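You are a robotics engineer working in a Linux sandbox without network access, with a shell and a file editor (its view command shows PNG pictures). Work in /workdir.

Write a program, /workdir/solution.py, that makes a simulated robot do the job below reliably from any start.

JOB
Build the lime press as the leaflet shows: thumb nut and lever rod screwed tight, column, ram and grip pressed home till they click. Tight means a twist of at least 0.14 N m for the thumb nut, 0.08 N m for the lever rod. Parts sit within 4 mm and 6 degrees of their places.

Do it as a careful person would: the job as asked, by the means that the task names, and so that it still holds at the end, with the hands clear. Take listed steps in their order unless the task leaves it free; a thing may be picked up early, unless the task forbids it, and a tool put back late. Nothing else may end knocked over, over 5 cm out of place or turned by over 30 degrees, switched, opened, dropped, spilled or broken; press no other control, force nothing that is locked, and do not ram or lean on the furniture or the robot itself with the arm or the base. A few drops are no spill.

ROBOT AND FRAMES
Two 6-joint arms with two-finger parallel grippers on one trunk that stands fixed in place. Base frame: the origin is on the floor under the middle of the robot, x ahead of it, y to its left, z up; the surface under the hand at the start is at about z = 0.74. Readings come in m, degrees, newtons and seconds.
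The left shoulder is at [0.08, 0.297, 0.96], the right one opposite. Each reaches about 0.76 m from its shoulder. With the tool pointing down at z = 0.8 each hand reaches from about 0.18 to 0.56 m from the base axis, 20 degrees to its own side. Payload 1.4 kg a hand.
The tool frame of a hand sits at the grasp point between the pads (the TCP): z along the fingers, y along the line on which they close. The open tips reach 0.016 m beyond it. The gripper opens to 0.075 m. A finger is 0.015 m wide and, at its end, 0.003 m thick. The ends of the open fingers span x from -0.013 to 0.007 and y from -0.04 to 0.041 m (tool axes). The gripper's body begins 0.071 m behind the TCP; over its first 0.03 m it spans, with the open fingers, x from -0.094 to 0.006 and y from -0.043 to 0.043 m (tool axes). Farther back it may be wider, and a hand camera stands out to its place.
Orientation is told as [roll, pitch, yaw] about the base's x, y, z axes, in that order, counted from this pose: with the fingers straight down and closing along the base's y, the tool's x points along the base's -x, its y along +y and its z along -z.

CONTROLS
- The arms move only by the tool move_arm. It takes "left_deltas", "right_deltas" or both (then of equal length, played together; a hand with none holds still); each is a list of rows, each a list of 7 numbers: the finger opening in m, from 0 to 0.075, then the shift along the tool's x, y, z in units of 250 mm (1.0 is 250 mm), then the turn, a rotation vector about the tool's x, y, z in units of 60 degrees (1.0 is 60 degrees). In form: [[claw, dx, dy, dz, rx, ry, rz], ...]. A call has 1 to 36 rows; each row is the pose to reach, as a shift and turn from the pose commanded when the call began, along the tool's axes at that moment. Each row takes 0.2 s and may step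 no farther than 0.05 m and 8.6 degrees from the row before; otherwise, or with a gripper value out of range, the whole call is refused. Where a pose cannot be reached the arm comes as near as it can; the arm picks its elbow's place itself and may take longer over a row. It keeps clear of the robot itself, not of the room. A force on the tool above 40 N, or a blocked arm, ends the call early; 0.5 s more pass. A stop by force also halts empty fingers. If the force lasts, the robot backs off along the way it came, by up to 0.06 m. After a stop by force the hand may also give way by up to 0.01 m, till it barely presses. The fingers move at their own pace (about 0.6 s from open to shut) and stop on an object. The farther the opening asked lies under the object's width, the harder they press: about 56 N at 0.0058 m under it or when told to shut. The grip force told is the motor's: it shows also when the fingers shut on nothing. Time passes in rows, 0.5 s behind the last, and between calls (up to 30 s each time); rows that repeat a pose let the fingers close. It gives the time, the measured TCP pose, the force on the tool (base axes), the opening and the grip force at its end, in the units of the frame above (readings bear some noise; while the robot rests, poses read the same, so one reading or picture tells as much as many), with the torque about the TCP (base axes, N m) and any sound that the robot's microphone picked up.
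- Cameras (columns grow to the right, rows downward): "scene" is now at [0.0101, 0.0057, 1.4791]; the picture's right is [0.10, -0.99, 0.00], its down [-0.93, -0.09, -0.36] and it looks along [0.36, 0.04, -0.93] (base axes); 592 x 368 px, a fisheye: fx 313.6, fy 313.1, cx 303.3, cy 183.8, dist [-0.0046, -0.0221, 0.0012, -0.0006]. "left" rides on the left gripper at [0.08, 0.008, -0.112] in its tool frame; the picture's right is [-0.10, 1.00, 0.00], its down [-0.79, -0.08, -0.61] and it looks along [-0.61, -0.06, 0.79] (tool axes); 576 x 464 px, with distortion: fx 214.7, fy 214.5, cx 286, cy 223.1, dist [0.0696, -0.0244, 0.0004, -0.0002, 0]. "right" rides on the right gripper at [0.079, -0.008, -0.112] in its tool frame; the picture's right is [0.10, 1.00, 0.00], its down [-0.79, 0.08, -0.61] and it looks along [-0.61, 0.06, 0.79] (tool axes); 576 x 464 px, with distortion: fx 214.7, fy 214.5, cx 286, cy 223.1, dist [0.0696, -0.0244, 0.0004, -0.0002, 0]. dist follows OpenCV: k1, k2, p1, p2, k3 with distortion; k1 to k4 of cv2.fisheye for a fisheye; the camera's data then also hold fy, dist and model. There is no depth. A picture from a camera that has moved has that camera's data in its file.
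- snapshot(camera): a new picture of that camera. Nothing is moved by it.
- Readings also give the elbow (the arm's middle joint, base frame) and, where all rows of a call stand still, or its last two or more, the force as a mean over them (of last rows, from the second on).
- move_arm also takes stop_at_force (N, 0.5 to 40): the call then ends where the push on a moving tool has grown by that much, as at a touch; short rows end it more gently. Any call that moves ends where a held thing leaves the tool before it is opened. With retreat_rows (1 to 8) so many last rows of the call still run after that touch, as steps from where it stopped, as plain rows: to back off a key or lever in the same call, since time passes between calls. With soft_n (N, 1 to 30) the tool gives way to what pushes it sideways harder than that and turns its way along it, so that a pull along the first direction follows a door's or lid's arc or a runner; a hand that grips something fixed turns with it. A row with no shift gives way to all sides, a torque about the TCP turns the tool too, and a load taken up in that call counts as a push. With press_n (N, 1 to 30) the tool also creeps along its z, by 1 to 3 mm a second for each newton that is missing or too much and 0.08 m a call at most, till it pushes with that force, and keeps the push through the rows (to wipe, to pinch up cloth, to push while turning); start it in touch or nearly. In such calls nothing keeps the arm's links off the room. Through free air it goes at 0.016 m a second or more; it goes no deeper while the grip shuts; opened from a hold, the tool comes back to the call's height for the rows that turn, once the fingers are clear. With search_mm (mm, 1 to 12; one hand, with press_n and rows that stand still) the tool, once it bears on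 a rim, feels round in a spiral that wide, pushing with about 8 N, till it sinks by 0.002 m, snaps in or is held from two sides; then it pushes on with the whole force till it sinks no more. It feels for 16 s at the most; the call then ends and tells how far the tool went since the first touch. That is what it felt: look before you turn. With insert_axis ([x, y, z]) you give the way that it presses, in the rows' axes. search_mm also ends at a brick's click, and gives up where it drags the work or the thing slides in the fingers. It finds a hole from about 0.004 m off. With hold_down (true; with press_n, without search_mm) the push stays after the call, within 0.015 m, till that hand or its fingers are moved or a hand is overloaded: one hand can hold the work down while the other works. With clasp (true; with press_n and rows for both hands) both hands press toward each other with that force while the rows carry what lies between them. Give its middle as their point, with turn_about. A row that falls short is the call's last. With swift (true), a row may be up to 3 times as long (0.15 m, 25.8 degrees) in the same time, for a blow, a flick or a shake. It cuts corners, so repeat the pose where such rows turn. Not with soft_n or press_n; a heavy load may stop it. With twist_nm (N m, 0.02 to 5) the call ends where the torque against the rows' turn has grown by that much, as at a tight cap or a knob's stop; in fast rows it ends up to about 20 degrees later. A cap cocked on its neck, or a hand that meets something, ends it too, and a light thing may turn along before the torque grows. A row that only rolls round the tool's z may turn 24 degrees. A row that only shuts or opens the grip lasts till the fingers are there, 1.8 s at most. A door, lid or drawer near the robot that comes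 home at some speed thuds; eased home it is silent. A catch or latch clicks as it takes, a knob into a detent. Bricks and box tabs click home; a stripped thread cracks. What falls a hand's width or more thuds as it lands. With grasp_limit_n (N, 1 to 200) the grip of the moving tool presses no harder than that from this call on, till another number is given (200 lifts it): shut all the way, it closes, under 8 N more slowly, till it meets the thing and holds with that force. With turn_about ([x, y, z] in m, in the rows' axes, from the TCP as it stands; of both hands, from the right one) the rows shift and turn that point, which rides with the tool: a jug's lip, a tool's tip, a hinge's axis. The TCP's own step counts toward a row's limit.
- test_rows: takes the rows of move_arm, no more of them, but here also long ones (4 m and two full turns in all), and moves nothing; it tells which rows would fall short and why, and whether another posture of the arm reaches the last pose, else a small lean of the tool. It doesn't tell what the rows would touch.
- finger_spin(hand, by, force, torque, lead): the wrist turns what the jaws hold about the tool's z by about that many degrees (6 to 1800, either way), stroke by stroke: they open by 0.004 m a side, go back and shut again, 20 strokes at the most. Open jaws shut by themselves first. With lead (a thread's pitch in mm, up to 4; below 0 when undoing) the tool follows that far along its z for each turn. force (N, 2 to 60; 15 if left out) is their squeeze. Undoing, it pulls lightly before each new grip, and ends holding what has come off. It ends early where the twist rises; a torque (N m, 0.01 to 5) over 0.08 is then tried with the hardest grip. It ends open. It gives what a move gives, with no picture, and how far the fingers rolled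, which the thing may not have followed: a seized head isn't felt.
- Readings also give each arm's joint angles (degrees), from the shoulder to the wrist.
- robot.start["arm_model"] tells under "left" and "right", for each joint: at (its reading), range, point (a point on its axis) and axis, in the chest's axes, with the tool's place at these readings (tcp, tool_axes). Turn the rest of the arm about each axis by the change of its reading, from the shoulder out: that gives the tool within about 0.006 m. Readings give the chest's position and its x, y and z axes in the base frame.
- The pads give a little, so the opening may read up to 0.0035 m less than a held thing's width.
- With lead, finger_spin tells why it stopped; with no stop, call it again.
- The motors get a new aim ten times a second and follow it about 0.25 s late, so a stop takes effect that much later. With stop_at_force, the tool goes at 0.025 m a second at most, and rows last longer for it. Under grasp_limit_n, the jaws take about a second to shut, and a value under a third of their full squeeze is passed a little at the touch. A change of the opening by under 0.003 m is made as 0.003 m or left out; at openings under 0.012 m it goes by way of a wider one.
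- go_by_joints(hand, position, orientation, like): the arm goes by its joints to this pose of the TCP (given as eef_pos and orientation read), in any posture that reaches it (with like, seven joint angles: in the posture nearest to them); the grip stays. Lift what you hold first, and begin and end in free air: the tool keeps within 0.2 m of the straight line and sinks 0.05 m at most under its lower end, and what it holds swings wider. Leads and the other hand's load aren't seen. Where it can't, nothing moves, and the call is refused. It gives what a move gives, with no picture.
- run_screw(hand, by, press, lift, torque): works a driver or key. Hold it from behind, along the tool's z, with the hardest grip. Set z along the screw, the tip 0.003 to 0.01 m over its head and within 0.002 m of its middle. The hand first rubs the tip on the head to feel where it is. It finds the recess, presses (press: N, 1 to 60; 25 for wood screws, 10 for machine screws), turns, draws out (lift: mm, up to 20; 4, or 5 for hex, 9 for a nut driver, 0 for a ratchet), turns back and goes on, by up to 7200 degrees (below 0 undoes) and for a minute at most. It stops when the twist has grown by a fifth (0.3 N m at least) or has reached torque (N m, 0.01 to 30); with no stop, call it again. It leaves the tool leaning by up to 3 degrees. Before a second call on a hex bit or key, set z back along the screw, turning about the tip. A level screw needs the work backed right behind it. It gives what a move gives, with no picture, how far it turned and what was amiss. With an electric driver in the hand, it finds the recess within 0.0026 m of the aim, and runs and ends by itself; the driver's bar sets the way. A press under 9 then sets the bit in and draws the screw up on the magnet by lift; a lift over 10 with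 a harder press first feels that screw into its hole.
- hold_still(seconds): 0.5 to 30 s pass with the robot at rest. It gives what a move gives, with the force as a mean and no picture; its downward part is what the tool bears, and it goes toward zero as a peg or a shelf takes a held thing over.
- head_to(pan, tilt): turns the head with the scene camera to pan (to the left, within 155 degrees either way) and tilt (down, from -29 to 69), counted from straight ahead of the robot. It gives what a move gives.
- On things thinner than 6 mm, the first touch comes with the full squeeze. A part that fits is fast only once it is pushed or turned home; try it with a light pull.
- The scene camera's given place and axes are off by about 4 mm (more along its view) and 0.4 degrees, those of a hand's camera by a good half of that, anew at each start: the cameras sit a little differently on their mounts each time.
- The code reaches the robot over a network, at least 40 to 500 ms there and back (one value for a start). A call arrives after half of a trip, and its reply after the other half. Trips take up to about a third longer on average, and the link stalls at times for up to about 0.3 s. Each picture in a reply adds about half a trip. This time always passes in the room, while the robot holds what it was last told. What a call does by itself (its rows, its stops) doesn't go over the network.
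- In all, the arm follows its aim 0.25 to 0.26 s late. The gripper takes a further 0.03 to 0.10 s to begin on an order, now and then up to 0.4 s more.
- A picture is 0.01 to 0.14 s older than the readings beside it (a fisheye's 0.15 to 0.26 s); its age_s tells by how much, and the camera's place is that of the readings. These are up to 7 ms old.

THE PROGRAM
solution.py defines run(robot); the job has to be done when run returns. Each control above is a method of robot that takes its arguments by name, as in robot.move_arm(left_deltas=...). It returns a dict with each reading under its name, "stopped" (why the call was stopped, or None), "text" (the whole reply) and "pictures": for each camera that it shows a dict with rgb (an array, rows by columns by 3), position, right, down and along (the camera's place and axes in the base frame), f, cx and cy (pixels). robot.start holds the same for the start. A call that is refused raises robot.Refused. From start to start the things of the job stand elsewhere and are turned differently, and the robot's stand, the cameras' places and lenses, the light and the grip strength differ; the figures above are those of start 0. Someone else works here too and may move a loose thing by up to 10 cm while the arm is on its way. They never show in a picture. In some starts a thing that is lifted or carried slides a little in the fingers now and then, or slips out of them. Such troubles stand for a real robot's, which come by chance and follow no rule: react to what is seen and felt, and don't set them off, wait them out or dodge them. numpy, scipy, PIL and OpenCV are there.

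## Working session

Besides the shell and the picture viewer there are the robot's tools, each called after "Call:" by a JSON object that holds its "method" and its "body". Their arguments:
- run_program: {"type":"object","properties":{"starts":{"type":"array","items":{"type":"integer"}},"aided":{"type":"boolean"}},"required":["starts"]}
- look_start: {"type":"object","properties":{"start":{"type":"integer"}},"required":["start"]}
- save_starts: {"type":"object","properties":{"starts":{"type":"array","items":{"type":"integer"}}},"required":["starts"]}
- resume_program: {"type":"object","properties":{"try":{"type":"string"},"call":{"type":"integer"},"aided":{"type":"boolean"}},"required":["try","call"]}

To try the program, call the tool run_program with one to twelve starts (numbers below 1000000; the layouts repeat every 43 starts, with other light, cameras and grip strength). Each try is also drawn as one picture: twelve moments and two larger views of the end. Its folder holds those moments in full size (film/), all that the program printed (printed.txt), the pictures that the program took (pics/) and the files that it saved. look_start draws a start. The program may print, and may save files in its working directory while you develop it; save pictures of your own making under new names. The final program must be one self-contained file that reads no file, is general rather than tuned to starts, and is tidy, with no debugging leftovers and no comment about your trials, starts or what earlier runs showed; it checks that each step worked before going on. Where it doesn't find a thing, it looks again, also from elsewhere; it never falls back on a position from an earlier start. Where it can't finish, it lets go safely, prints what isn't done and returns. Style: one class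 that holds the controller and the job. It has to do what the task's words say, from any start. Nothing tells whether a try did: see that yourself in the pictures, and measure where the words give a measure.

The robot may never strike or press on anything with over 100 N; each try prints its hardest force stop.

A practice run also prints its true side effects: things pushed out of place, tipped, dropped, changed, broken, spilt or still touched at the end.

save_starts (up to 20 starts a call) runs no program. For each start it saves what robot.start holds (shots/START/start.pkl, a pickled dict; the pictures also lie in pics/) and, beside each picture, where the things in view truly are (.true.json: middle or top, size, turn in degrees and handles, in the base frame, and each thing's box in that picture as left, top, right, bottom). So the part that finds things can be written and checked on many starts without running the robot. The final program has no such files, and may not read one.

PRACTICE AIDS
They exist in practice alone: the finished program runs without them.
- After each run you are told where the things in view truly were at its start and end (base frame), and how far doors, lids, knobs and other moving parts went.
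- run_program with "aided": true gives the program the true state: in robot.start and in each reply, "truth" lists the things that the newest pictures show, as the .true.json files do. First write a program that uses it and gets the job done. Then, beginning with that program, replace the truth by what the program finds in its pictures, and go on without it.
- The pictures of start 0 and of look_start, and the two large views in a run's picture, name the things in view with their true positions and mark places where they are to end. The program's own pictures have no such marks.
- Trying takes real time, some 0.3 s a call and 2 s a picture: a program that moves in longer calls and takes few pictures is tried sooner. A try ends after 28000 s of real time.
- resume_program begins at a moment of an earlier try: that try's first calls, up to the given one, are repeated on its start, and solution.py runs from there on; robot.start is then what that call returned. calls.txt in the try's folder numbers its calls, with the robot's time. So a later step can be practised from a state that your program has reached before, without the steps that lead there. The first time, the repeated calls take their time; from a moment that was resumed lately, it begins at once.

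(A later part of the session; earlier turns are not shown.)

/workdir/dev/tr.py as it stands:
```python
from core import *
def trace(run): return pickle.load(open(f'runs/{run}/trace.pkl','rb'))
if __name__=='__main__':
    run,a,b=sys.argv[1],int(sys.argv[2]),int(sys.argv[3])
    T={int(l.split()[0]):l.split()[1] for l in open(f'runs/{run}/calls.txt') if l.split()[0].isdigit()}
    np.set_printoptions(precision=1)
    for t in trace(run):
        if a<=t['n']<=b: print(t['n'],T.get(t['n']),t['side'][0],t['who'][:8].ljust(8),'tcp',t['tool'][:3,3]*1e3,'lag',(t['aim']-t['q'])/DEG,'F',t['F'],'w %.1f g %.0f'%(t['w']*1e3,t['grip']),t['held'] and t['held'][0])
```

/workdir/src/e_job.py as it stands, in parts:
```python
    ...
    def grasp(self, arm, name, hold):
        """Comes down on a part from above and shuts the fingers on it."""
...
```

View /workdir/runs/027_start17/film.png

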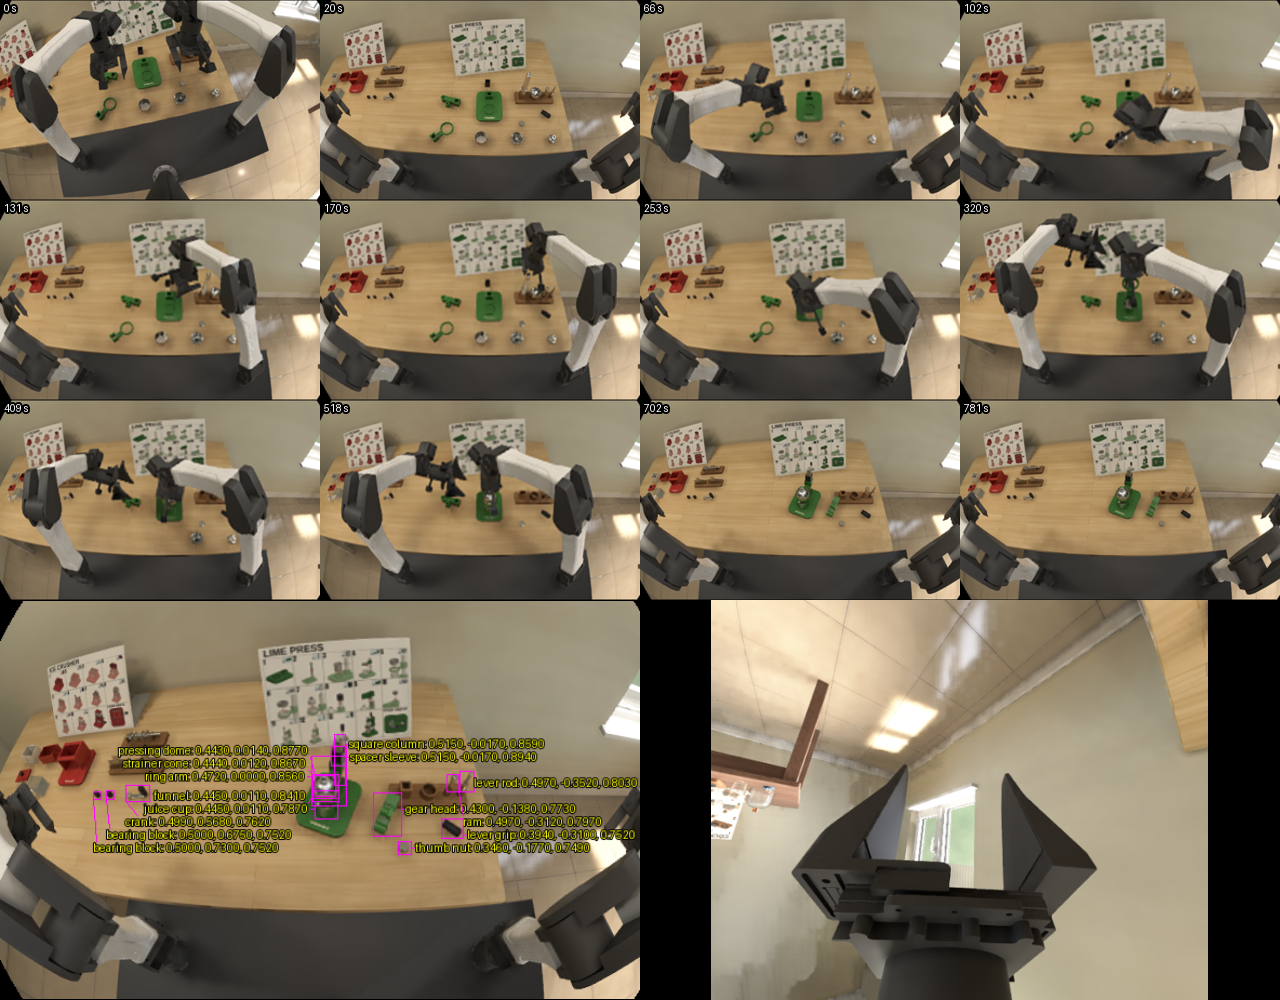

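```bash
cd /workdir && export OMP_NUM_THREADS=1 OPENBLAS_NUM_THREADS=1
python3 dev/tr.py 027_start13 340 361; sed -n '356,360p' runs/027_start13/calls.txt | cut -c1-400; python3 dev/tr.py 027_start17 320 327; grep -A40 "state rod " runs/027_start12/log.txt | grep -v "^==" | cut -c1-210 | head -12
```

```text
340 671.5 r travel   tcp [255.4 142.1 812.4] lag [-0.3 -2.1 -0.1 -3.1 -0.4 -0.2] F [-0.3, 4.6, -3.5] w 27.6 g 36 gear head
341 673.3 r slide    tcp [256.5 147.2 769.9] lag [ 0.3  0.1  0.2 -2.9  0.   0.3] F [0.5, -0.7, 0.4] w 27.6 g 36 gear head
342 674.9 r slide    tcp [257.3 150.9 764.8] lag [ 0.3  0.3  0.  -1.9 -0.5  0.2] F [-0.6, -1.7, 2.3] w 27.6 g 36 gear head
343 676.1 r release  tcp [257.7 154.3 767.3] lag [ 0.3  0.2  0.1 -0.9 -0.2  0.2] F [-0.4, -1.7, 0.7] w 45.5 g 0 gear head
344 678.1 r slide    tcp [260.3 156.1 827.9] lag [-0.3 -1.1 -0.6  1.1  0.4 -0.3] F [-0.8, 1.4, -2.6] w 45.5 g 0 None
345 683.4 r travel   tcp [260.6 157.4 823.8] lag [ 0.4  0.4 -0.2  0.3  0.2  0.3] F [-2.7, -5.0, -1.6] w 48.6 g 0 None
347 684.9 r slide    tcp [261.2 160.5 814.6] lag [0.5 0.6 0.4 0.1 0.4 0.2] F [-1.2, -3.3, -0.1] w 48.6 g 0 None
348 686.7 r slide    tcp [262.9 165.5 783.9] lag [ 0.3  1.9  1.1 -0.8 -0.1 -0.2] F [-0.1, -2.0, 6.3] w 48.6 g 0 None
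349 687.5 r grasp    tcp [263.1 164.7 782.9] lag [ 0.3  3.4  1.5  0.7 -0.2 -0.2] F [-1.3, -4.7, 10.8] w 48.6 g 0 None
350 688.3 r grasp    tcp [261.8 164.8 782.1] lag [ 0.1  4.7  1.8  1.5 -0.7 -0.1] F [-2.1, -4.0, 13.1] w 48.6 g 0 None
351 689.1 r grasp    tcp [261.5 164.2 781. ] lag [-0.7  5.9  2.4  2.1 -0.7  0. ] F [-3.2, -4.9, 16.2] w 48.6 g 0 None
352 690.0 r grasp    tcp [261.7 164.1 780.2] lag [-0.8  7.   2.8  2.8 -0.7 -0. ] F [-5.2, -7.1, 21.2] w 48.3 g 0 None
353 690.8 r grasp    tcp [261.4 163.6 779.7] lag [-0.9  8.1  3.4  3.2 -0.8 -0. ] F [-5.2, -5.8, 23.8] w 48.3 g 0 None
354 691.6 r grasp    tcp [260.8 163.  777.9] lag [-1.1  8.9  4.1  3.6 -0.7 -0. ] F [-4.6, -4.0, 26.9] w 48.3 g 0 None
355 692.4 r grasp    tcp [260.1 161.2 773.6] lag [-1.2  9.3  4.6  4.  -0.3  0.1] F [-5.8, -6.1, 28.2] w 48.3 g 0 None
356 693.2 r grasp    tcp [259.3 159.5 772. ] lag [-1.3  9.9  4.5  4.7 -0.2  0. ] F [-5.6, -4.1, 29.4] w 48.3 g 0 None
357 694.0 r grasp    tcp [259.2 159.2 771.6] lag [-1.5 10.   5.4  4.3 -0.2  0. ] F [-8.4, -5.5, 31.0] w 48.3 g 0 None
359 696.0 r grasp    tcp [265.7 165.  779.1] lag [-0.1  0.1  0.1 -0.1  0.1  0. ] F [-0.7, -3.7, 2.9] w 30.8 g 0 None
360 697.8 r slide    tcp [262.9 150.5 807.3] lag [-0.4 -1.9 -1.5 -0.3 -0.1 -0.1] F [-0.9, -0.1, -5.7] w 25.5 g 37 None
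361 699.7 r travel   tcp [259.6 151.4 816.6] lag [ 0.4 -1.2  0.7 -0.5  0.4 -0.1] F [2.0, 2.9, -0.4] w 47.6 g 0 None
356 693.2 s move_arm
357 694.0 s move_arm
358 695.1 s move_arm
359 696.0 s go_by_joints
360 697.8 s move_arm
320 665.7 l probe    tcp [428.9 -27.2 958.4] lag [ -0.8   0.4  -2.8 -23.4   2.6   2.1] F [-5.4, 4.5, 5.3] w 31.9 g 37 gear head
321 666.6 l probe    tcp [430.3 -27.6 959.6] lag [ -0.8  -0.6  -2.8 -21.3   4.1   2. ] F [-2.5, 2.6, 4.3] w 31.9 g 37 gear head
322 668.9 l probe    tcp [424.2 -18.1 958.1] lag [-0.9 -0.7 -1.3 -3.3  2.   0.5] F [-0.8, 2.7, -1.9] w 29.6 g 29 gear head
323 670.7 l slide    tcp [416.3 -30.9 929.3] lag [-0.1 -0.9  0.2 -2.4  0.   0.3] F [3.7, -3.9, 1.2] w 27.7 g 31 gear head
325 672.2 l release  tcp [422.3 -36.7 930.8] lag [-0.1 -0.7 -0.1 -0.1  0.   0.3] F [3.7, -3.7, 0.8] w 45.6 g 0 gear head
326 674.0 l slide    tcp [414.7 -37.2 980.8] lag [ 0.3  0.8 -1.   0.5  0.3  0.2] F [-4.5, 4.4, -3.1] w 45.6 g 0 None
--- grip  right (1, 90, 0) score 3.9 stop None cpu 0.4 t 1228.5
   part 741 grip error [0.7 0.0 -0.4] -> [0.9 -0.2 -0.4] grip~0.73 grip~0.38
   HOLD 748 grip slid [-6.8 0.7 15.1 -0.7 -19.4 0.5] error [1.9 10.0 -14.1] 88 gr43/58 gr47/61 gr61/61 gr54/59
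   HOLD 750 grip slid [0.0 0.0 0.0 0.0 0.0 0.0] error [1.8 10.8 -14.2] 88 gr56/60 gr37/61
   >> 751 ['the right forearm leant on something, up to 10 N']
   >> 752 ['the right forearm leant on something, up to 26 N']
   >> 753 ['the right forearm leant on something, up to 27 N', 'stopped in row 20 (right hand): the arm was blocked (forearm on something outside); the commanded pose is now the measured one']
!!! trouble 754 the right arm fell short: stopped in row 20 (right hand): the arm was blocked (forearm on something outside); the commanded pose is now the measured one
   HOLD 759 grip slid [0.0 0.0 0.0 0.0 0.0 0.0] error [15.3 -3.0 7.1] 18 gr53/60 gr51/46 gr54/47 gr47/49 gr39/61 gr41/63
   HOLD 761 grip slid [1.3 0.0 2.5 -0.2 -3.7 0.3] error [17.8 -4.1 6.8] 18 gr53/60 gr60/60 gr53/46 gr57/45 gr38/59 gr40/58
   load 761  est [1.4 -1.7 49.0 1.7 -8.0 -12.7] true [-21.0 2.0 43.7] yaw 263 tilt 18 P57/189 gr51/46 ro43/115
   probe 770 [-3.0 -0.0 38.9 1.2 -2.5 -13.3] F [-0.6, -4.2, -0.6] w 0.0194
```

```bash
cd /workdir && ls && wc -l src/*.py
```

```text
__pycache__
bak
dev
pics
runs
shots
solution.py
src
start0
tmp
  181 src/a_geo.py
  251 src/b_shapes.py
  295 src/c_vision.py
  470 src/d_job.py
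  157 src/e_find.py
  505 src/e_job.py
 1859 total
```

```bash
cd /workdir && cat src/d_job.py
```

```text
# ------------------------------------------------------------------ the job

MATERIAL = {"holder": "brown", "ring arm": "green", "gear head": "green", "sleeve": "black", "grip": "black"}
LOOSE = (*MATERIAL, "cup", "strainer", "dome", "nut")


def part(mate, seat, clear, entry, symmetry, grasps, squeeze=40, weight=0.9, catch=0, thread=0, tight=0):
    """mate: what it goes into or onto. seat: its place on the base. clear, entry: how far above that place it is
    free, and meets its mate. symmetry: the ways in which it fits (0: round). grasps: (x, z, least z of the
    fingers, width, depth on the pads). All in mm; squeeze and weight in N."""
    return Record(mate=mate, seat=pose(np.array(seat) * MM), clear=clear * MM, entry=entry * MM, symmetry=symmetry,
                  grasps=np.array(grasps) * MM, squeeze=squeeze, weight=weight, catch=catch * MM,
                  thread=thread * MM, tight=tight)


PARTS = {
    "column": part("base", (50, 0, 20), 28, 28, 4, [(0, z, 0, 18, 2) for z in (150, 135, 120)], weight=1.8, catch=5),
    "cup": part("base", (-25, 0, 20), 6.2, 6.2, 0, [(0, 40, 0, 51, 4)], 25),
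    "ring arm": part("column", (50, 0, 100), 118, 104, 1, [(0, 23, 0, 32, 13), (-32, 5, 2.5, 22, 12)]),
    "funnel": part("ring arm", (-25, 0, 81), 28, 11, 0, [(0, 34, 31.5, 57, 9)], 25),
    "strainer": part("funnel", (-25, 0, 115.3), 5.7, 5.7, 0, [(0, 11, 8, 57, 9)], 25),
    "dome": part("strainer", (-25, 0, 118.8), 22, 7, 0, [(0, 34, 29.5, 19, 9)]),
    "sleeve": part("column", (50, 0, 134), 84, 70, 4, [(0, 25, 0, 26, 7)]),
    "gear head": part("column", (50, 0, 172), 46, 32, 1, [(0, 20, 0, 31.4, 6), (-72, 20, 0, 28, 6)]),
    "nut": part("column", (50, 0, 204.3), 14, 14, 0, [(0, 8, 4, 26.5, 8)], thread=7.5, tight=0.14),
    "ram": part("gear head", (-25, 0, 146), 58, 58, 0, [(0, 78, 70, 18, 7)], catch=5),
    "rod": part("gear head", (10, -26, 184.3), 18, 18, 0, [(0, 46, 0, 16, 5)], thread=2.5, tight=0.08),
    "grip": part("rod", (10, -26, 240.3), 42, 42, 0, [(0, 30, 0, 23.3, 9), (0, 30, 0, 23.3, 12.5)], catch=8),
}
LIFT = 0.055
LEAD = 1.25 * MM / (2 * np.pi)
PITCHES = (-30, -15, 0, 15, 25, 35, 45, 55, 65, 78, 90, 105, 120)
SOCKETS = {"column": 0.04, "funnel": 0.012, "ram": 0.026, "rod": 0.022}
IN_HOLDER = {"column": (-72, 0, 14), "funnel": (-6, 0, 24), "ram": (48, 0, 14), "rod": (88, 0, 14)}
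TRUNK = shape([box(120, 88, 760, 900, 40, y) for y in range(-352, 353, 176)] + [cone(60, 60, 890, 1560, -30)]
              + [cone(55, 55, 890, 990, 80, y) for y in (-297, 297)])
OPEN = 0.075
FRICTION = np.array([0.3, 0.85, 0.85, 0.6, 0.45, 0.45]) * DEG
PLAY = np.array([0.14, 0, 0, 0, 0.05, 0.03]) * DEG
GIVE = np.array([0.15, 0.1, 0.1, 0.8, 0.6, 0.3]) * DEG
# An arm's calibration: twist of the shoulder, joint offsets, flex per torque of three joints, twist of the tool.
USUAL = np.r_[np.zeros(4), -0.8 * DEG, np.zeros(7), np.array([0.05, 0.04, 0.15]) * DEG, np.zeros(6)]
DOUBT = np.r_[np.array([11, 7, 5]) * MM, np.array([0.3, 0.5, 0.6, 0.6, 0.6, 0.9, 2.8, 2.5, 2.5]) * DEG,
              np.array([0.015, 0.02, 0.12]) * DEG, np.full(3, 1.2 * MM), np.full(3, 0.3 * DEG)]
JITTER = spread(0.5, 0.13)
IDLE_TWIST = 0.055
NEIGHBOURS = shape([box(300, 200, 0, 90, 50, 680), box(150, 200, 0, 300, 300, 750)])
SLID = spread(np.array([3.5, 0.6, 3.5]), np.array([1, 6, 1]))
IN_HAND = spread(np.array([1.2, 0.6, 1.2]), np.array([0.5, 1.2, 0.5]))


class Trouble(Exception):
    """A step did not work out."""


class PressBuilder:
    def __init__(self, robot):
        self.robot = robot
        self.reply = robot.start
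        self.random = np.random.default_rng(0)
        self.arms = {side: self.make_arm(side) for side in HANDS}
        self.things = {}
        self.built = []
        self.clutter = []
        self.racked = list(IN_HOLDER)
        self.mishaps = []
        self.unscrewed = {name: spec.thread for name, spec in PARTS.items()}
        self.snapped = False

    # -------------------------------------------------------------- knowing where the arms are

    def make_arm(self, side):
        start = self.robot.start
        joints = np.array(start["arm_model"][side]["point"]) + start["chest position"]
        arm = Record(side=side, shoulder=pose((*joints[0, :2], joints[1, 2])), calibration=USUAL.copy(),
                     cov=np.diag(DOUBT ** 2), sightings=[], friction=FRICTION.copy(), bias=np.zeros(6),
                     heading=np.zeros(6), opening=OPEN, held=None, fingers=np.eye(4), trim=np.eye(4),
                     watching=False)
        arm.q = arm.aim = self.read_joints(arm)
        arm.mount = inv(self.read_tool(side)) @ make_view(start["pictures"][side]).pose
        return arm

    def read_tool(self, side):
        turn = Rotation.from_euler("xyz", self.reply[side + "_orientation"], degrees=True)
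        return pose(self.reply[side + "_eef_pos"], turn.as_matrix() @ np.diag([-1.0, 1.0, -1.0]))

    def read_joints(self, arm):
        return posture(inv(arm.shoulder) @ self.read_tool(arm.side))

    def width(self, arm):
        return self.reply[arm.side + "_gripper_width"]

    def tool(self, arm, q=None, calibration=None):
        """Where the tool truly is at these joint angles."""
        q = arm.q if q is None else q
        c = arm.calibration if calibration is None else calibration
        bent = q + c[6:12] + weight_torque(q) * np.r_[0, c[12:15], 0, 0]
        return arm.shoulder @ twist(c[:6]) @ chain(bent)[..., 6, :, :] @ twist(c[15:]) @ arm.trim

    def solve(self, arm, tools):
        """The joint angles at which the tool truly has these poses."""
        c = arm.calibration
        q = posture(inv(arm.shoulder @ twist(c[:6])) @ tools @ inv(twist(c[15:]) @ arm.trim)) - c[6:12]
        return q - weight_torque(q) * np.r_[0, c[12:15], 0, 0]

    def camera(self, arm):
        """The hand camera's true pose in the tool frame."""
        return inv(arm.fingers) @ arm.mount

    def sensitivity(self, arm, q, frame):
        """Twists of the tool, in frame, for each number of the calibration."""
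        back = np.linalg.inv(self.tool(arm, q)) @ frame
        change = np.array([inv(frame) @ self.tool(arm, q, arm.calibration + 1e-6 * unit) @ back
                           for unit in np.eye(len(USUAL))])
        return np.moveaxis(change[..., [0, 1, 2, 2, 0, 1], [3, 3, 3, 1, 2, 0]], 0, -1) / 1e-6

    def doubt(self, arm, frame, touching=False):
        """Covariance of the tool's pose as a twist of frame; a touch bends the arm unseen by the motors."""
        slope = self.sensitivity(arm, arm.q, frame)
        cov = slope @ arm.cov @ slope.T + carried(JITTER, inv(frame) @ self.tool(arm))
        if touching:
            give = adjoint(inv(frame) @ pose(self.tool(arm)[:3, 3])) @ jacobian(arm.q) * GIVE
            cov = cov + give @ give.T
        return cov

    def recalibrate(self, arm):
        """Fits the arm's calibration to all the tool poses that its camera has measured."""
        for _ in range(4):
            info, pull = np.diag(DOUBT ** -2), (USUAL - arm.calibration) / DOUBT ** 2
            for q, tool, weight in arm.sightings:
                error = -untwist(inv(tool) @ self.tool(arm, q))
                slope = self.sensitivity(arm, q, tool)
                weight = weight / (1 + error @ weight @ error / 30) if len(arm.sightings) > 4 else weight
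                info, pull = info + slope.T @ weight @ slope, pull + slope.T @ weight @ error
            arm.cov = np.linalg.inv(info)
            arm.calibration = arm.calibration + arm.cov @ pull

    # -------------------------------------------------------------- moving

    def other(self, arm):
        return self.arms["right" if arm.side == "left" else "left"]

    def take_reply(self, reply):
        self.reply = reply
        self.snapped |= "snap" in reply["text"]
        for arm in self.arms.values():
            read = self.read_joints(arm)
            arm.q = np.clip(arm.q, read - PLAY, read + PLAY)

    def anchor(self, arm):
        """Commands the pose that the arm has, so that the rows start from a known one."""
        side = arm.side
        aim = self.read_joints(arm)
        self.take_reply(self.robot.go_by_joints(hand=side, position=self.reply[side + "_eef_pos"],
                                                orientation=self.reply[side + "_orientation"],
                                                like=self.reply[side + "_joint angles"]))
        arm.aim, arm.heading = aim, np.zeros(6)

    def send(self, arm, aims, **options):
        """Commands these joint angles in turn; gives all that the robot told."""
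        steps, last = [], arm.aim
        for aim in aims:
            change = untwist(inv(chain(last)[6]) @ chain(aim)[6])
            count = 1 + int(max(norm(change[:3]) / 0.04, norm(change[3:]) / (7 * DEG)))
            steps += list(np.linspace(last, aim, count + 1)[1:])
            last = aim
        told = ""
        for first in range(0, len(steps), 36):
            batch = np.array(steps[first:first + 36])
            rows = [[float(arm.opening), *(untwist(T) / np.repeat([0.25, 60 * DEG], 3)).tolist()]
                    for T in inv(chain(arm.aim)[6]) @ chain(batch)[:, 6]]
            self.take_reply(self.robot.move_arm(**{arm.side + "_deltas": rows}, **options))
            arm.aim = batch[-1]
            told += self.reply["text"]
            why, text = self.reply["stopped"], self.reply["text"]
            if why or "out of reach" in text:
                self.anchor(arm)
                if why or any(float(short) > 0.003 for short in re.findall(r"short by ([\d.]+) m", text)):
                    raise Trouble(f"the {arm.side} arm fell short: {why or 'a pose was out of reach'}")
        return told

    def push(self, arm, force, q):
        """What to add to the joints' aims for a downward force through the held part's middle."""
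        lever = chain(q)[6, :3, :3] @ apply(arm.held.pose, SHAPES[arm.held.name].middle)
        return jacobian(q).T @ np.r_[-force * UP, np.cross(lever, -force * UP)] / STIFFNESS

    def holding(self, arm, q):
        """The aim that would keep the arm and its load in this posture if the joints had no friction."""
        laden = arm.held and not arm.opening
        return q + arm.bias - (self.push(arm, PARTS[arm.held.name].weight, q) if laden else 0)

    def drive(self, arm, path, push=0, learn=False, **options):
        """Follows a path of joint angles, leading each joint by its friction; push is added to the aims."""
        aims, last = [], arm.q
        for q in path:
            moving = np.abs(q - last) > 0.04 * DEG
            arm.heading = np.where(moving, np.sign(q - last), arm.heading)
            last = np.where(moving, q, last)
            aims.append(self.holding(arm, q) + arm.heading * (arm.friction + PLAY))
        aims, before = list(np.array(aims) + push), arm.q
        if len(path) > 3:
            arm.q = path[-1] - 3 * PLAY * arm.heading
        told = self.send(arm, aims + aims[-1:], **options)
        if learn:
            moved = np.abs(arm.q - (path[-4] if len(path) > 3 else before)) > 0.3 * DEG
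            short = np.clip(path[-1] - arm.q, -DEG, DEG) * moved
            arm.bias += 0.4 * short
            arm.friction = np.clip(arm.friction + 0.15 * short * arm.heading, 0.3 * FRICTION, 2.5 * FRICTION)
        return told

    def straight(self, arm, start, goal, step=0.01):
        """Joint angles along a straight move of the tool."""
        shift, turn = goal[:3, 3] - start[:3, 3], untwist(inv(start) @ goal)[3:]
        count = 1 + int(max(norm(shift) / step, norm(turn) / (step * 5)))
        path = self.solve(arm, np.array([shifted(start, shift * k) @ twist(np.r_[0, 0, 0, turn * k])
                                         for k in np.arange(1, count + 1) / count]))
        if leeway(path).min() < -1 * DEG:
            raise Trouble(f"the {arm.side} arm cannot reach that far")
        return path

    def slide(self, arm, goal, step=0.01, **options):
        return self.drive(arm, self.straight(arm, self.tool(arm), goal, step), **options)

    def settle(self, arm, goal, point=None, within=0.5 * MM):
        """Trims the tool's pose till a point that rides with it is on the arc that the shoulder dips along."""
        point = goal[:3, 3] if point is None else point
        rider = inv(goal) @ pose(point)
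        for _ in range(9):
            error = -untwist(pose(-point) @ self.tool(arm) @ rider)
            slope = adjoint(pose(self.tool(arm)[:3, 3] - point)) @ jacobian(arm.q)
            weights = np.diag(1 / np.array([within, within, 1.6 * MM, 0.7 * DEG, 0.7 * DEG, 0.8 * DEG]))
            weights[:2, 2] = -slope[:2, 1] / slope[2, 1] / within
            error, slope = weights @ error, weights @ slope
            if max(norm(error[:2]), np.abs(error[2:]).max()) < 1:
                break
            reluctance = np.diag([12.0, 6, 12, 1, 1, 2]) / DEG ** 2
            change = np.linalg.solve(slope.T @ slope + reluctance, slope.T @ error)
            wanted = np.abs(change) > np.array([0.12, 0.12, 0.12, 0.03, 0.03, 0.15]) * DEG
            change[wanted] = np.linalg.solve((slope.T @ slope + reluctance)[np.ix_(wanted, wanted)],
                                             (slope.T @ error)[wanted])
            heading = np.where(wanted, np.sign(change), arm.heading)
            aim = arm.aim + wanted * change + (heading - arm.heading) * (0.7 * arm.friction + PLAY)
            arm.heading = heading
            self.send(arm, [aim])
        extra = arm.aim - self.holding(arm, arm.q) - arm.heading * (arm.friction + PLAY)
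        arm.bias += np.clip(0.5 * extra, -DEG / 3, DEG / 3)

    def dipped(self, q, depth):
        """The posture in which the shoulder alone has lowered the tool by depth."""
        return q - np.eye(6)[1] * depth / jacobian(q)[2, 1]

    def set_fingers(self, arm, opening, **options):
        """Opens the fingers, or shuts them till they press."""
        arm.opening = opening
        for _ in range(3):
            self.send(arm, [arm.aim] * 2, **options)
            if abs(self.width(arm) - opening) < 3 * MM or not opening and self.reply[arm.side + "_gripper_force"] > 15:
                break

    # -------------------------------------------------------------- keeping clear

    def bodies(self, names=None):
        return [(SHAPES[name], T) for name, T in self.things.items() if names is None or name in names]

    def balls(self, arm, q, opening, load=None):
        """Centres (by posture) and radii of balls that cover the arm, its hand and a (shape, pose) load."""
        hand = hand_balls(round(opening, 3))
        if load:
            hand = np.vstack([hand, np.c_[apply(load[1], load[0].skin), np.zeros(len(load[0].skin))]])
        tools = self.tool(arm, q)
        joints = (arm.shoulder @ chain(q))[:, :, :3, 3]
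        links = [joints[:, j] + k * (joints[:, j + 1] - joints[:, j])
                 for j, count in ((1, 4), (2, 5), (3, 2)) for k in np.arange(1, count + 1) / count][2:]
        centres = hand[:, :3] @ tools[:, :3, :3].transpose(0, 2, 1) + tools[:, None, :3, 3]
        return np.concatenate([centres, np.stack(links, 1)], 1), np.r_[hand[:, 3], np.full(len(links), 0.045)]

    def load(self, arm):
        return arm.held and (SHAPES[arm.held.name], arm.held.pose)

    def clearance(self, arm, q, opening=None, load=None, without=(), table=True, alone=False):
        """Least distance, up to 5 cm, from everything else in each of these postures."""
        centres, radii = self.balls(arm, q, self.width(arm) if opening is None else opening, load)
        gaps = np.full(centres.shape[:2], 0.05)
        if table:
            gaps = np.minimum(gaps, centres[..., 2] - TABLE - radii)
        radii = np.broadcast_to(radii, gaps.shape)
        for form, T in [*self.bodies(set(self.things) - set(without)), *self.clutter, (TRUNK, np.eye(4))]:
            local = apply(inv(T), centres)
            near = norm(np.maximum(np.abs(local - form.middle) - form.size / 2, 0)) - radii < 0.05
            if near.any():
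                gaps[near] = np.minimum(gaps[near], distance(form.solids, local[near]) - radii[near])
        if not alone:
            partner = self.other(arm)
            others, sizes = self.balls(partner, partner.q[None], self.width(partner), self.load(partner))
            for big in (sizes > 0.03, sizes <= 0.03):
                apart = cKDTree(others[0][big]).query(centres, distance_upper_bound=0.16)[0]
                gaps = np.minimum(gaps, apart - sizes[big].max() - radii - 0.01)
        return gaps.min(1)

    def joint_line(self, start, goal):
        """Postures from start to goal, close enough for one row each."""
        tools = chain(np.linspace(start, goal, 9))[:, 6]
        length = max(norm(np.diff(tools[:, :3, 3], axis=0)).sum() / 0.028, np.abs(goal - start).max() / (5 * DEG))
        return np.linspace(start, goal, 2 + int(length))[1:]

    def route(self, arm, goal):
        """A clear path of joint angles to the goal: the direct one, or the shortest detour found."""
        start, load = arm.q, self.load(arm)
        ends = np.array([start, goal])
        tight, tips = 0.8 * self.clearance(arm, ends, load=load) - 2 * MM, chain(ends)[:, 6, :3, 3]

        def slack(postures, margin):
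            """Clearance beyond the margin, which is less near a tight start or goal."""
            away = norm(chain(postures)[:, 6, None, :3, 3] - tips)
            return self.clearance(arm, postures, load=load) - np.minimum(margin, (tight + 0.2 * away).min(1))

        def through(stops, margin):
            path = np.vstack([self.joint_line(a, b) for a, b in zip((start, *stops), (*stops, goal))])
            clear = leeway(path).min() > min(0, leeway(start)) - DEG and all(
                slack(path[k::4], margin).min() > 0 for k in range(min(4, len(path))))
            return path if clear else None

        path = through((), 0.032)
        for margin, scatter in itertools.product((0.032, 0.018), (0.03, 0.05, 0.08, 0.12, 0.16, 0.22)):
            if path is not None:
                break
            share = np.tile([[0.0], [1.0]], (100, 1)) + self.random.normal(0, 0.3, (200, 1))
            tools = self.tool(arm, start + np.clip(share, 0, 1) * (goal - start))
            tools[:, :3, 3] += scatter * (self.random.normal(0, 0.7, (200, 3)) + (-0.2, 0, 0.7))
            tools = np.array([T @ twist(np.r_[0, 0, 0, self.random.normal(0, 2 * scatter, 3)]) for T in tools])
            stops = self.solve(arm, tools)
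            good = leeway(stops) > 0
            good[good] = slack(stops[good], margin) > 0.004
            detours = [(stop,) for stop in stops[good]]
            detours += list(zip(stops[0::2][good[0::2]], stops[1::2][good[1::2]]))
            detours.sort(key=lambda way: norm(np.diff([start, *way, goal], axis=0) * [2, 2, 2, 1, 1, 0.5]).sum())
            path = next((found for way in detours[:60] if (found := through(way, margin)) is not None), None)
        if path is None:
            raise Trouble(f"no clear way for the {arm.side} arm")
        gaps = self.clearance(arm, np.vstack([start, path]), load=load)
        rows = np.ceil(0.044 / np.maximum(np.minimum(gaps[1:], gaps[:-1]), 0.015)).astype(int)
        return np.vstack([np.linspace(a, b, count + 1)[1:] for a, b, count in zip([start, *path], path, rows)])

    def travel(self, arm, goal):
        """Goes round all obstacles to a tool pose."""
        arm.trim, arm.watching = np.eye(4), False
        q = self.solve(arm, goal)
        if leeway(q) < -DEG:
            raise Trouble(f"the {arm.side} arm cannot reach that far")
        path = self.route(arm, q)
        last = path[-2] if len(path) > 1 else arm.q
        self.drive(arm, np.vstack([path[:-1], last + (q - last) * np.array([[0.55], [0.85], [1]])]), learn=True)

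    def park(self, arm):
        """Draws the arm back to its own side, out of the way and of the head camera's view."""
        side = 1 if arm.side == "left" else -1
        goal = tool_pose((0.2, side * 0.56, 1.04), side * 55 * DEG, 35 * DEG)
        if norm(self.tool(arm)[:3, 3] - goal[:3, 3]) > 0.03:
            self.travel(arm, goal)

    # -------------------------------------------------------------- looking

    def look(self, arm):
        """A picture from a hand's camera, with the camera's true pose and the hands blocked out."""
        view = make_view(self.robot.snapshot(camera=arm.side)["pictures"][arm.side])
        read = posture(inv(arm.shoulder) @ view.pose @ inv(arm.mount))
        arm.q = np.clip(arm.q, read - PLAY, read + PLAY)
        view.arm, view.pose = arm, self.tool(arm) @ self.camera(arm)
        for each in self.arms.values():
            block_out_hand(view, self.tool(each), self.width(each))
        return view

    def find_fingers(self, arm, picture):
        """Measures how the fingers sit before the hand's camera."""
        view = make_view(picture)
        view.pose = arm.mount
        seen = fit(view, [(finger_outline(self.width(arm)), np.eye(4))], np.eye(4),
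                   spread(np.array([2, 2, 3.2]), 0.2))
        if seen.share > 0.5:
            arm.fingers = twist(seen.step)
        return seen.share > 0.5

    def places(self):
        """Where everything is, held things too."""
        return {**self.things, **{arm.held.name: self.tool(arm) @ arm.held.pose
                                  for arm in self.arms.values() if arm.held}}

    def fit_things(self, view, names, frame, cov, places=None):
        places = places or self.places()
        return fit(view, [(SHAPES[name], places[name]) for name in names], frame, cov,
                   [(SHAPES[name], T) for name, T in places.items() if name not in names and name in SHAPES])

    def measure(self, views, frame, doubts, touching=None):
        """Corrects the poses of parts, and of the hands that look, against the rest of the press.

        doubts holds a covariance for each part, as a twist of frame. The result holds the corrected places,
        the doubts that are left, the share of each part's edges found in each view, and an overall score.
        """
        cameras = [view.arm for view in views]
        keys = [arm.side for arm in cameras] + list(doubts)
        riders = {arm.held.name: arm.side for arm in cameras if arm.held}
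        moves = {key: np.kron([other in (key, riders.get(key)) for other in keys], np.eye(6)) for key in keys}
        cov = block_diag(*(self.doubt(arm, frame, arm is touching) for arm in cameras), *doubts.values())
        places = {**self.places(), **{arm.side: self.tool(arm) for arm in cameras}}
        press = [name for name in ("base", *self.built) if name not in doubts]
        shares, score = {name: [] for name in doubts}, 0
        for view, names in itertools.product(views, (press, *([name] for name in doubts))):
            name, side = names[0], view.arm.side
            mix = moves.get(name, 0) - moves[side]
            view.pose = places[side] @ self.camera(view.arm)
            prior = mix @ cov @ mix.T + range_doubt(view, SHAPES[name], places[name], frame)
            seen = self.fit_things(view, names, frame, prior, places)
            if seen.share < 0.27 or seen.count < 25:
                continue
            shares.get(name, []).append(seen.share)
            score += seen.share - 0.2
            gain = cov @ mix.T @ np.linalg.inv(prior)
            cov = cov - gain @ (prior - np.linalg.inv(seen.info + np.linalg.inv(prior))) @ gain.T
            places.update({key: nudged(places[key], frame, moves[key] @ gain @ seen.step) for key in keys})
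        left = {key: cov[6 * k:6 * k + 6, 6 * k:6 * k + 6] for k, key in enumerate(keys)}
        return Record(places={key: places[key] for key in keys}, doubts=left, shares=shares, score=score)

    def believe(self, places):
        """Takes over the measured poses of hands and parts."""
        for side, arm in self.arms.items():
            if side in places:
                arm.trim = twist(untwist(arm.trim @ inv(self.tool(arm)) @ places[side]))
            if arm.held and arm.held.name in places:
                arm.held.pose = inv(self.tool(arm)) @ places[arm.held.name]
        self.things.update({name: T for name, T in places.items() if name in self.things})

    def viewpoints(self, arm, point, distances, pitches, rolls=(0,)):
        """Reachable postures in which the hand's camera has a free view of a point."""
        tools = []
        for azimuth, pitch, roll, far in itertools.product(range(-120, 121, 15), pitches, rolls, distances):
            turn = tool_pose((0, 0, 0), azimuth * DEG, pitch * DEG) @ upright(0, 0, 0, roll * DEG)
            tools.append(shifted(turn, point - apply(turn, arm.mount[:3, 3] + far * np.array([-0.26, 0, 0.966]))))
        q = self.solve(arm, np.array(tools))
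        q = q[leeway(q) > 6 * DEG]
        return q[self.clearance(arm, q, OPEN) > 0.035] if len(q) else q

    def calibrate(self, arm):
        """Looks at the base from where the arm's errors are least known; gives the pictures."""
        base, taken = self.things["base"], []
        choices = self.viewpoints(arm, apply(base, (0, 0, 0.02)), (0.24, 0.33), (0, 15, 30, 45), (-60, 0, 60))
        while len(arm.sightings) < 7:
            if not len(choices) or len(taken) > 14:
                raise Trouble(f"the {arm.side} hand's camera does not find the base")
            slopes = self.sensitivity(arm, choices, base) / np.sqrt(np.diag(JITTER))[:, None]
            unknown = np.einsum("nij,jk,nik->n", slopes, arm.cov, slopes)
            best = np.argmax(unknown) if arm.sightings else np.argmin(norm(choices - choices.mean(0)))
            q, choices = choices[best], np.delete(choices, best, 0)
            try:
                self.travel(arm, self.tool(arm, q))
            except Trouble:
                continue
            view, cov = self.look(arm), self.doubt(arm, base)
            taken.append((view, arm.q))
            seen = self.fit_things(view, ["base"], base, cov)
            if seen.share > 0.35 and seen.count > 150:
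                held_back = np.linalg.solve(seen.info + 0.02 * np.linalg.inv(cov), np.linalg.solve(cov, seen.step))
                tool = base @ inv(twist(seen.step + held_back)) @ inv(base) @ self.tool(arm)
                noise = carried(np.linalg.inv(seen.info), inv(tool) @ base) + JITTER
                arm.sightings.append((arm.q, tool, np.linalg.inv(noise)))
                self.recalibrate(arm)
        for view, q in taken:
            view.pose = self.tool(arm, q) @ self.camera(arm)
        return [view for view, _ in taken]
```

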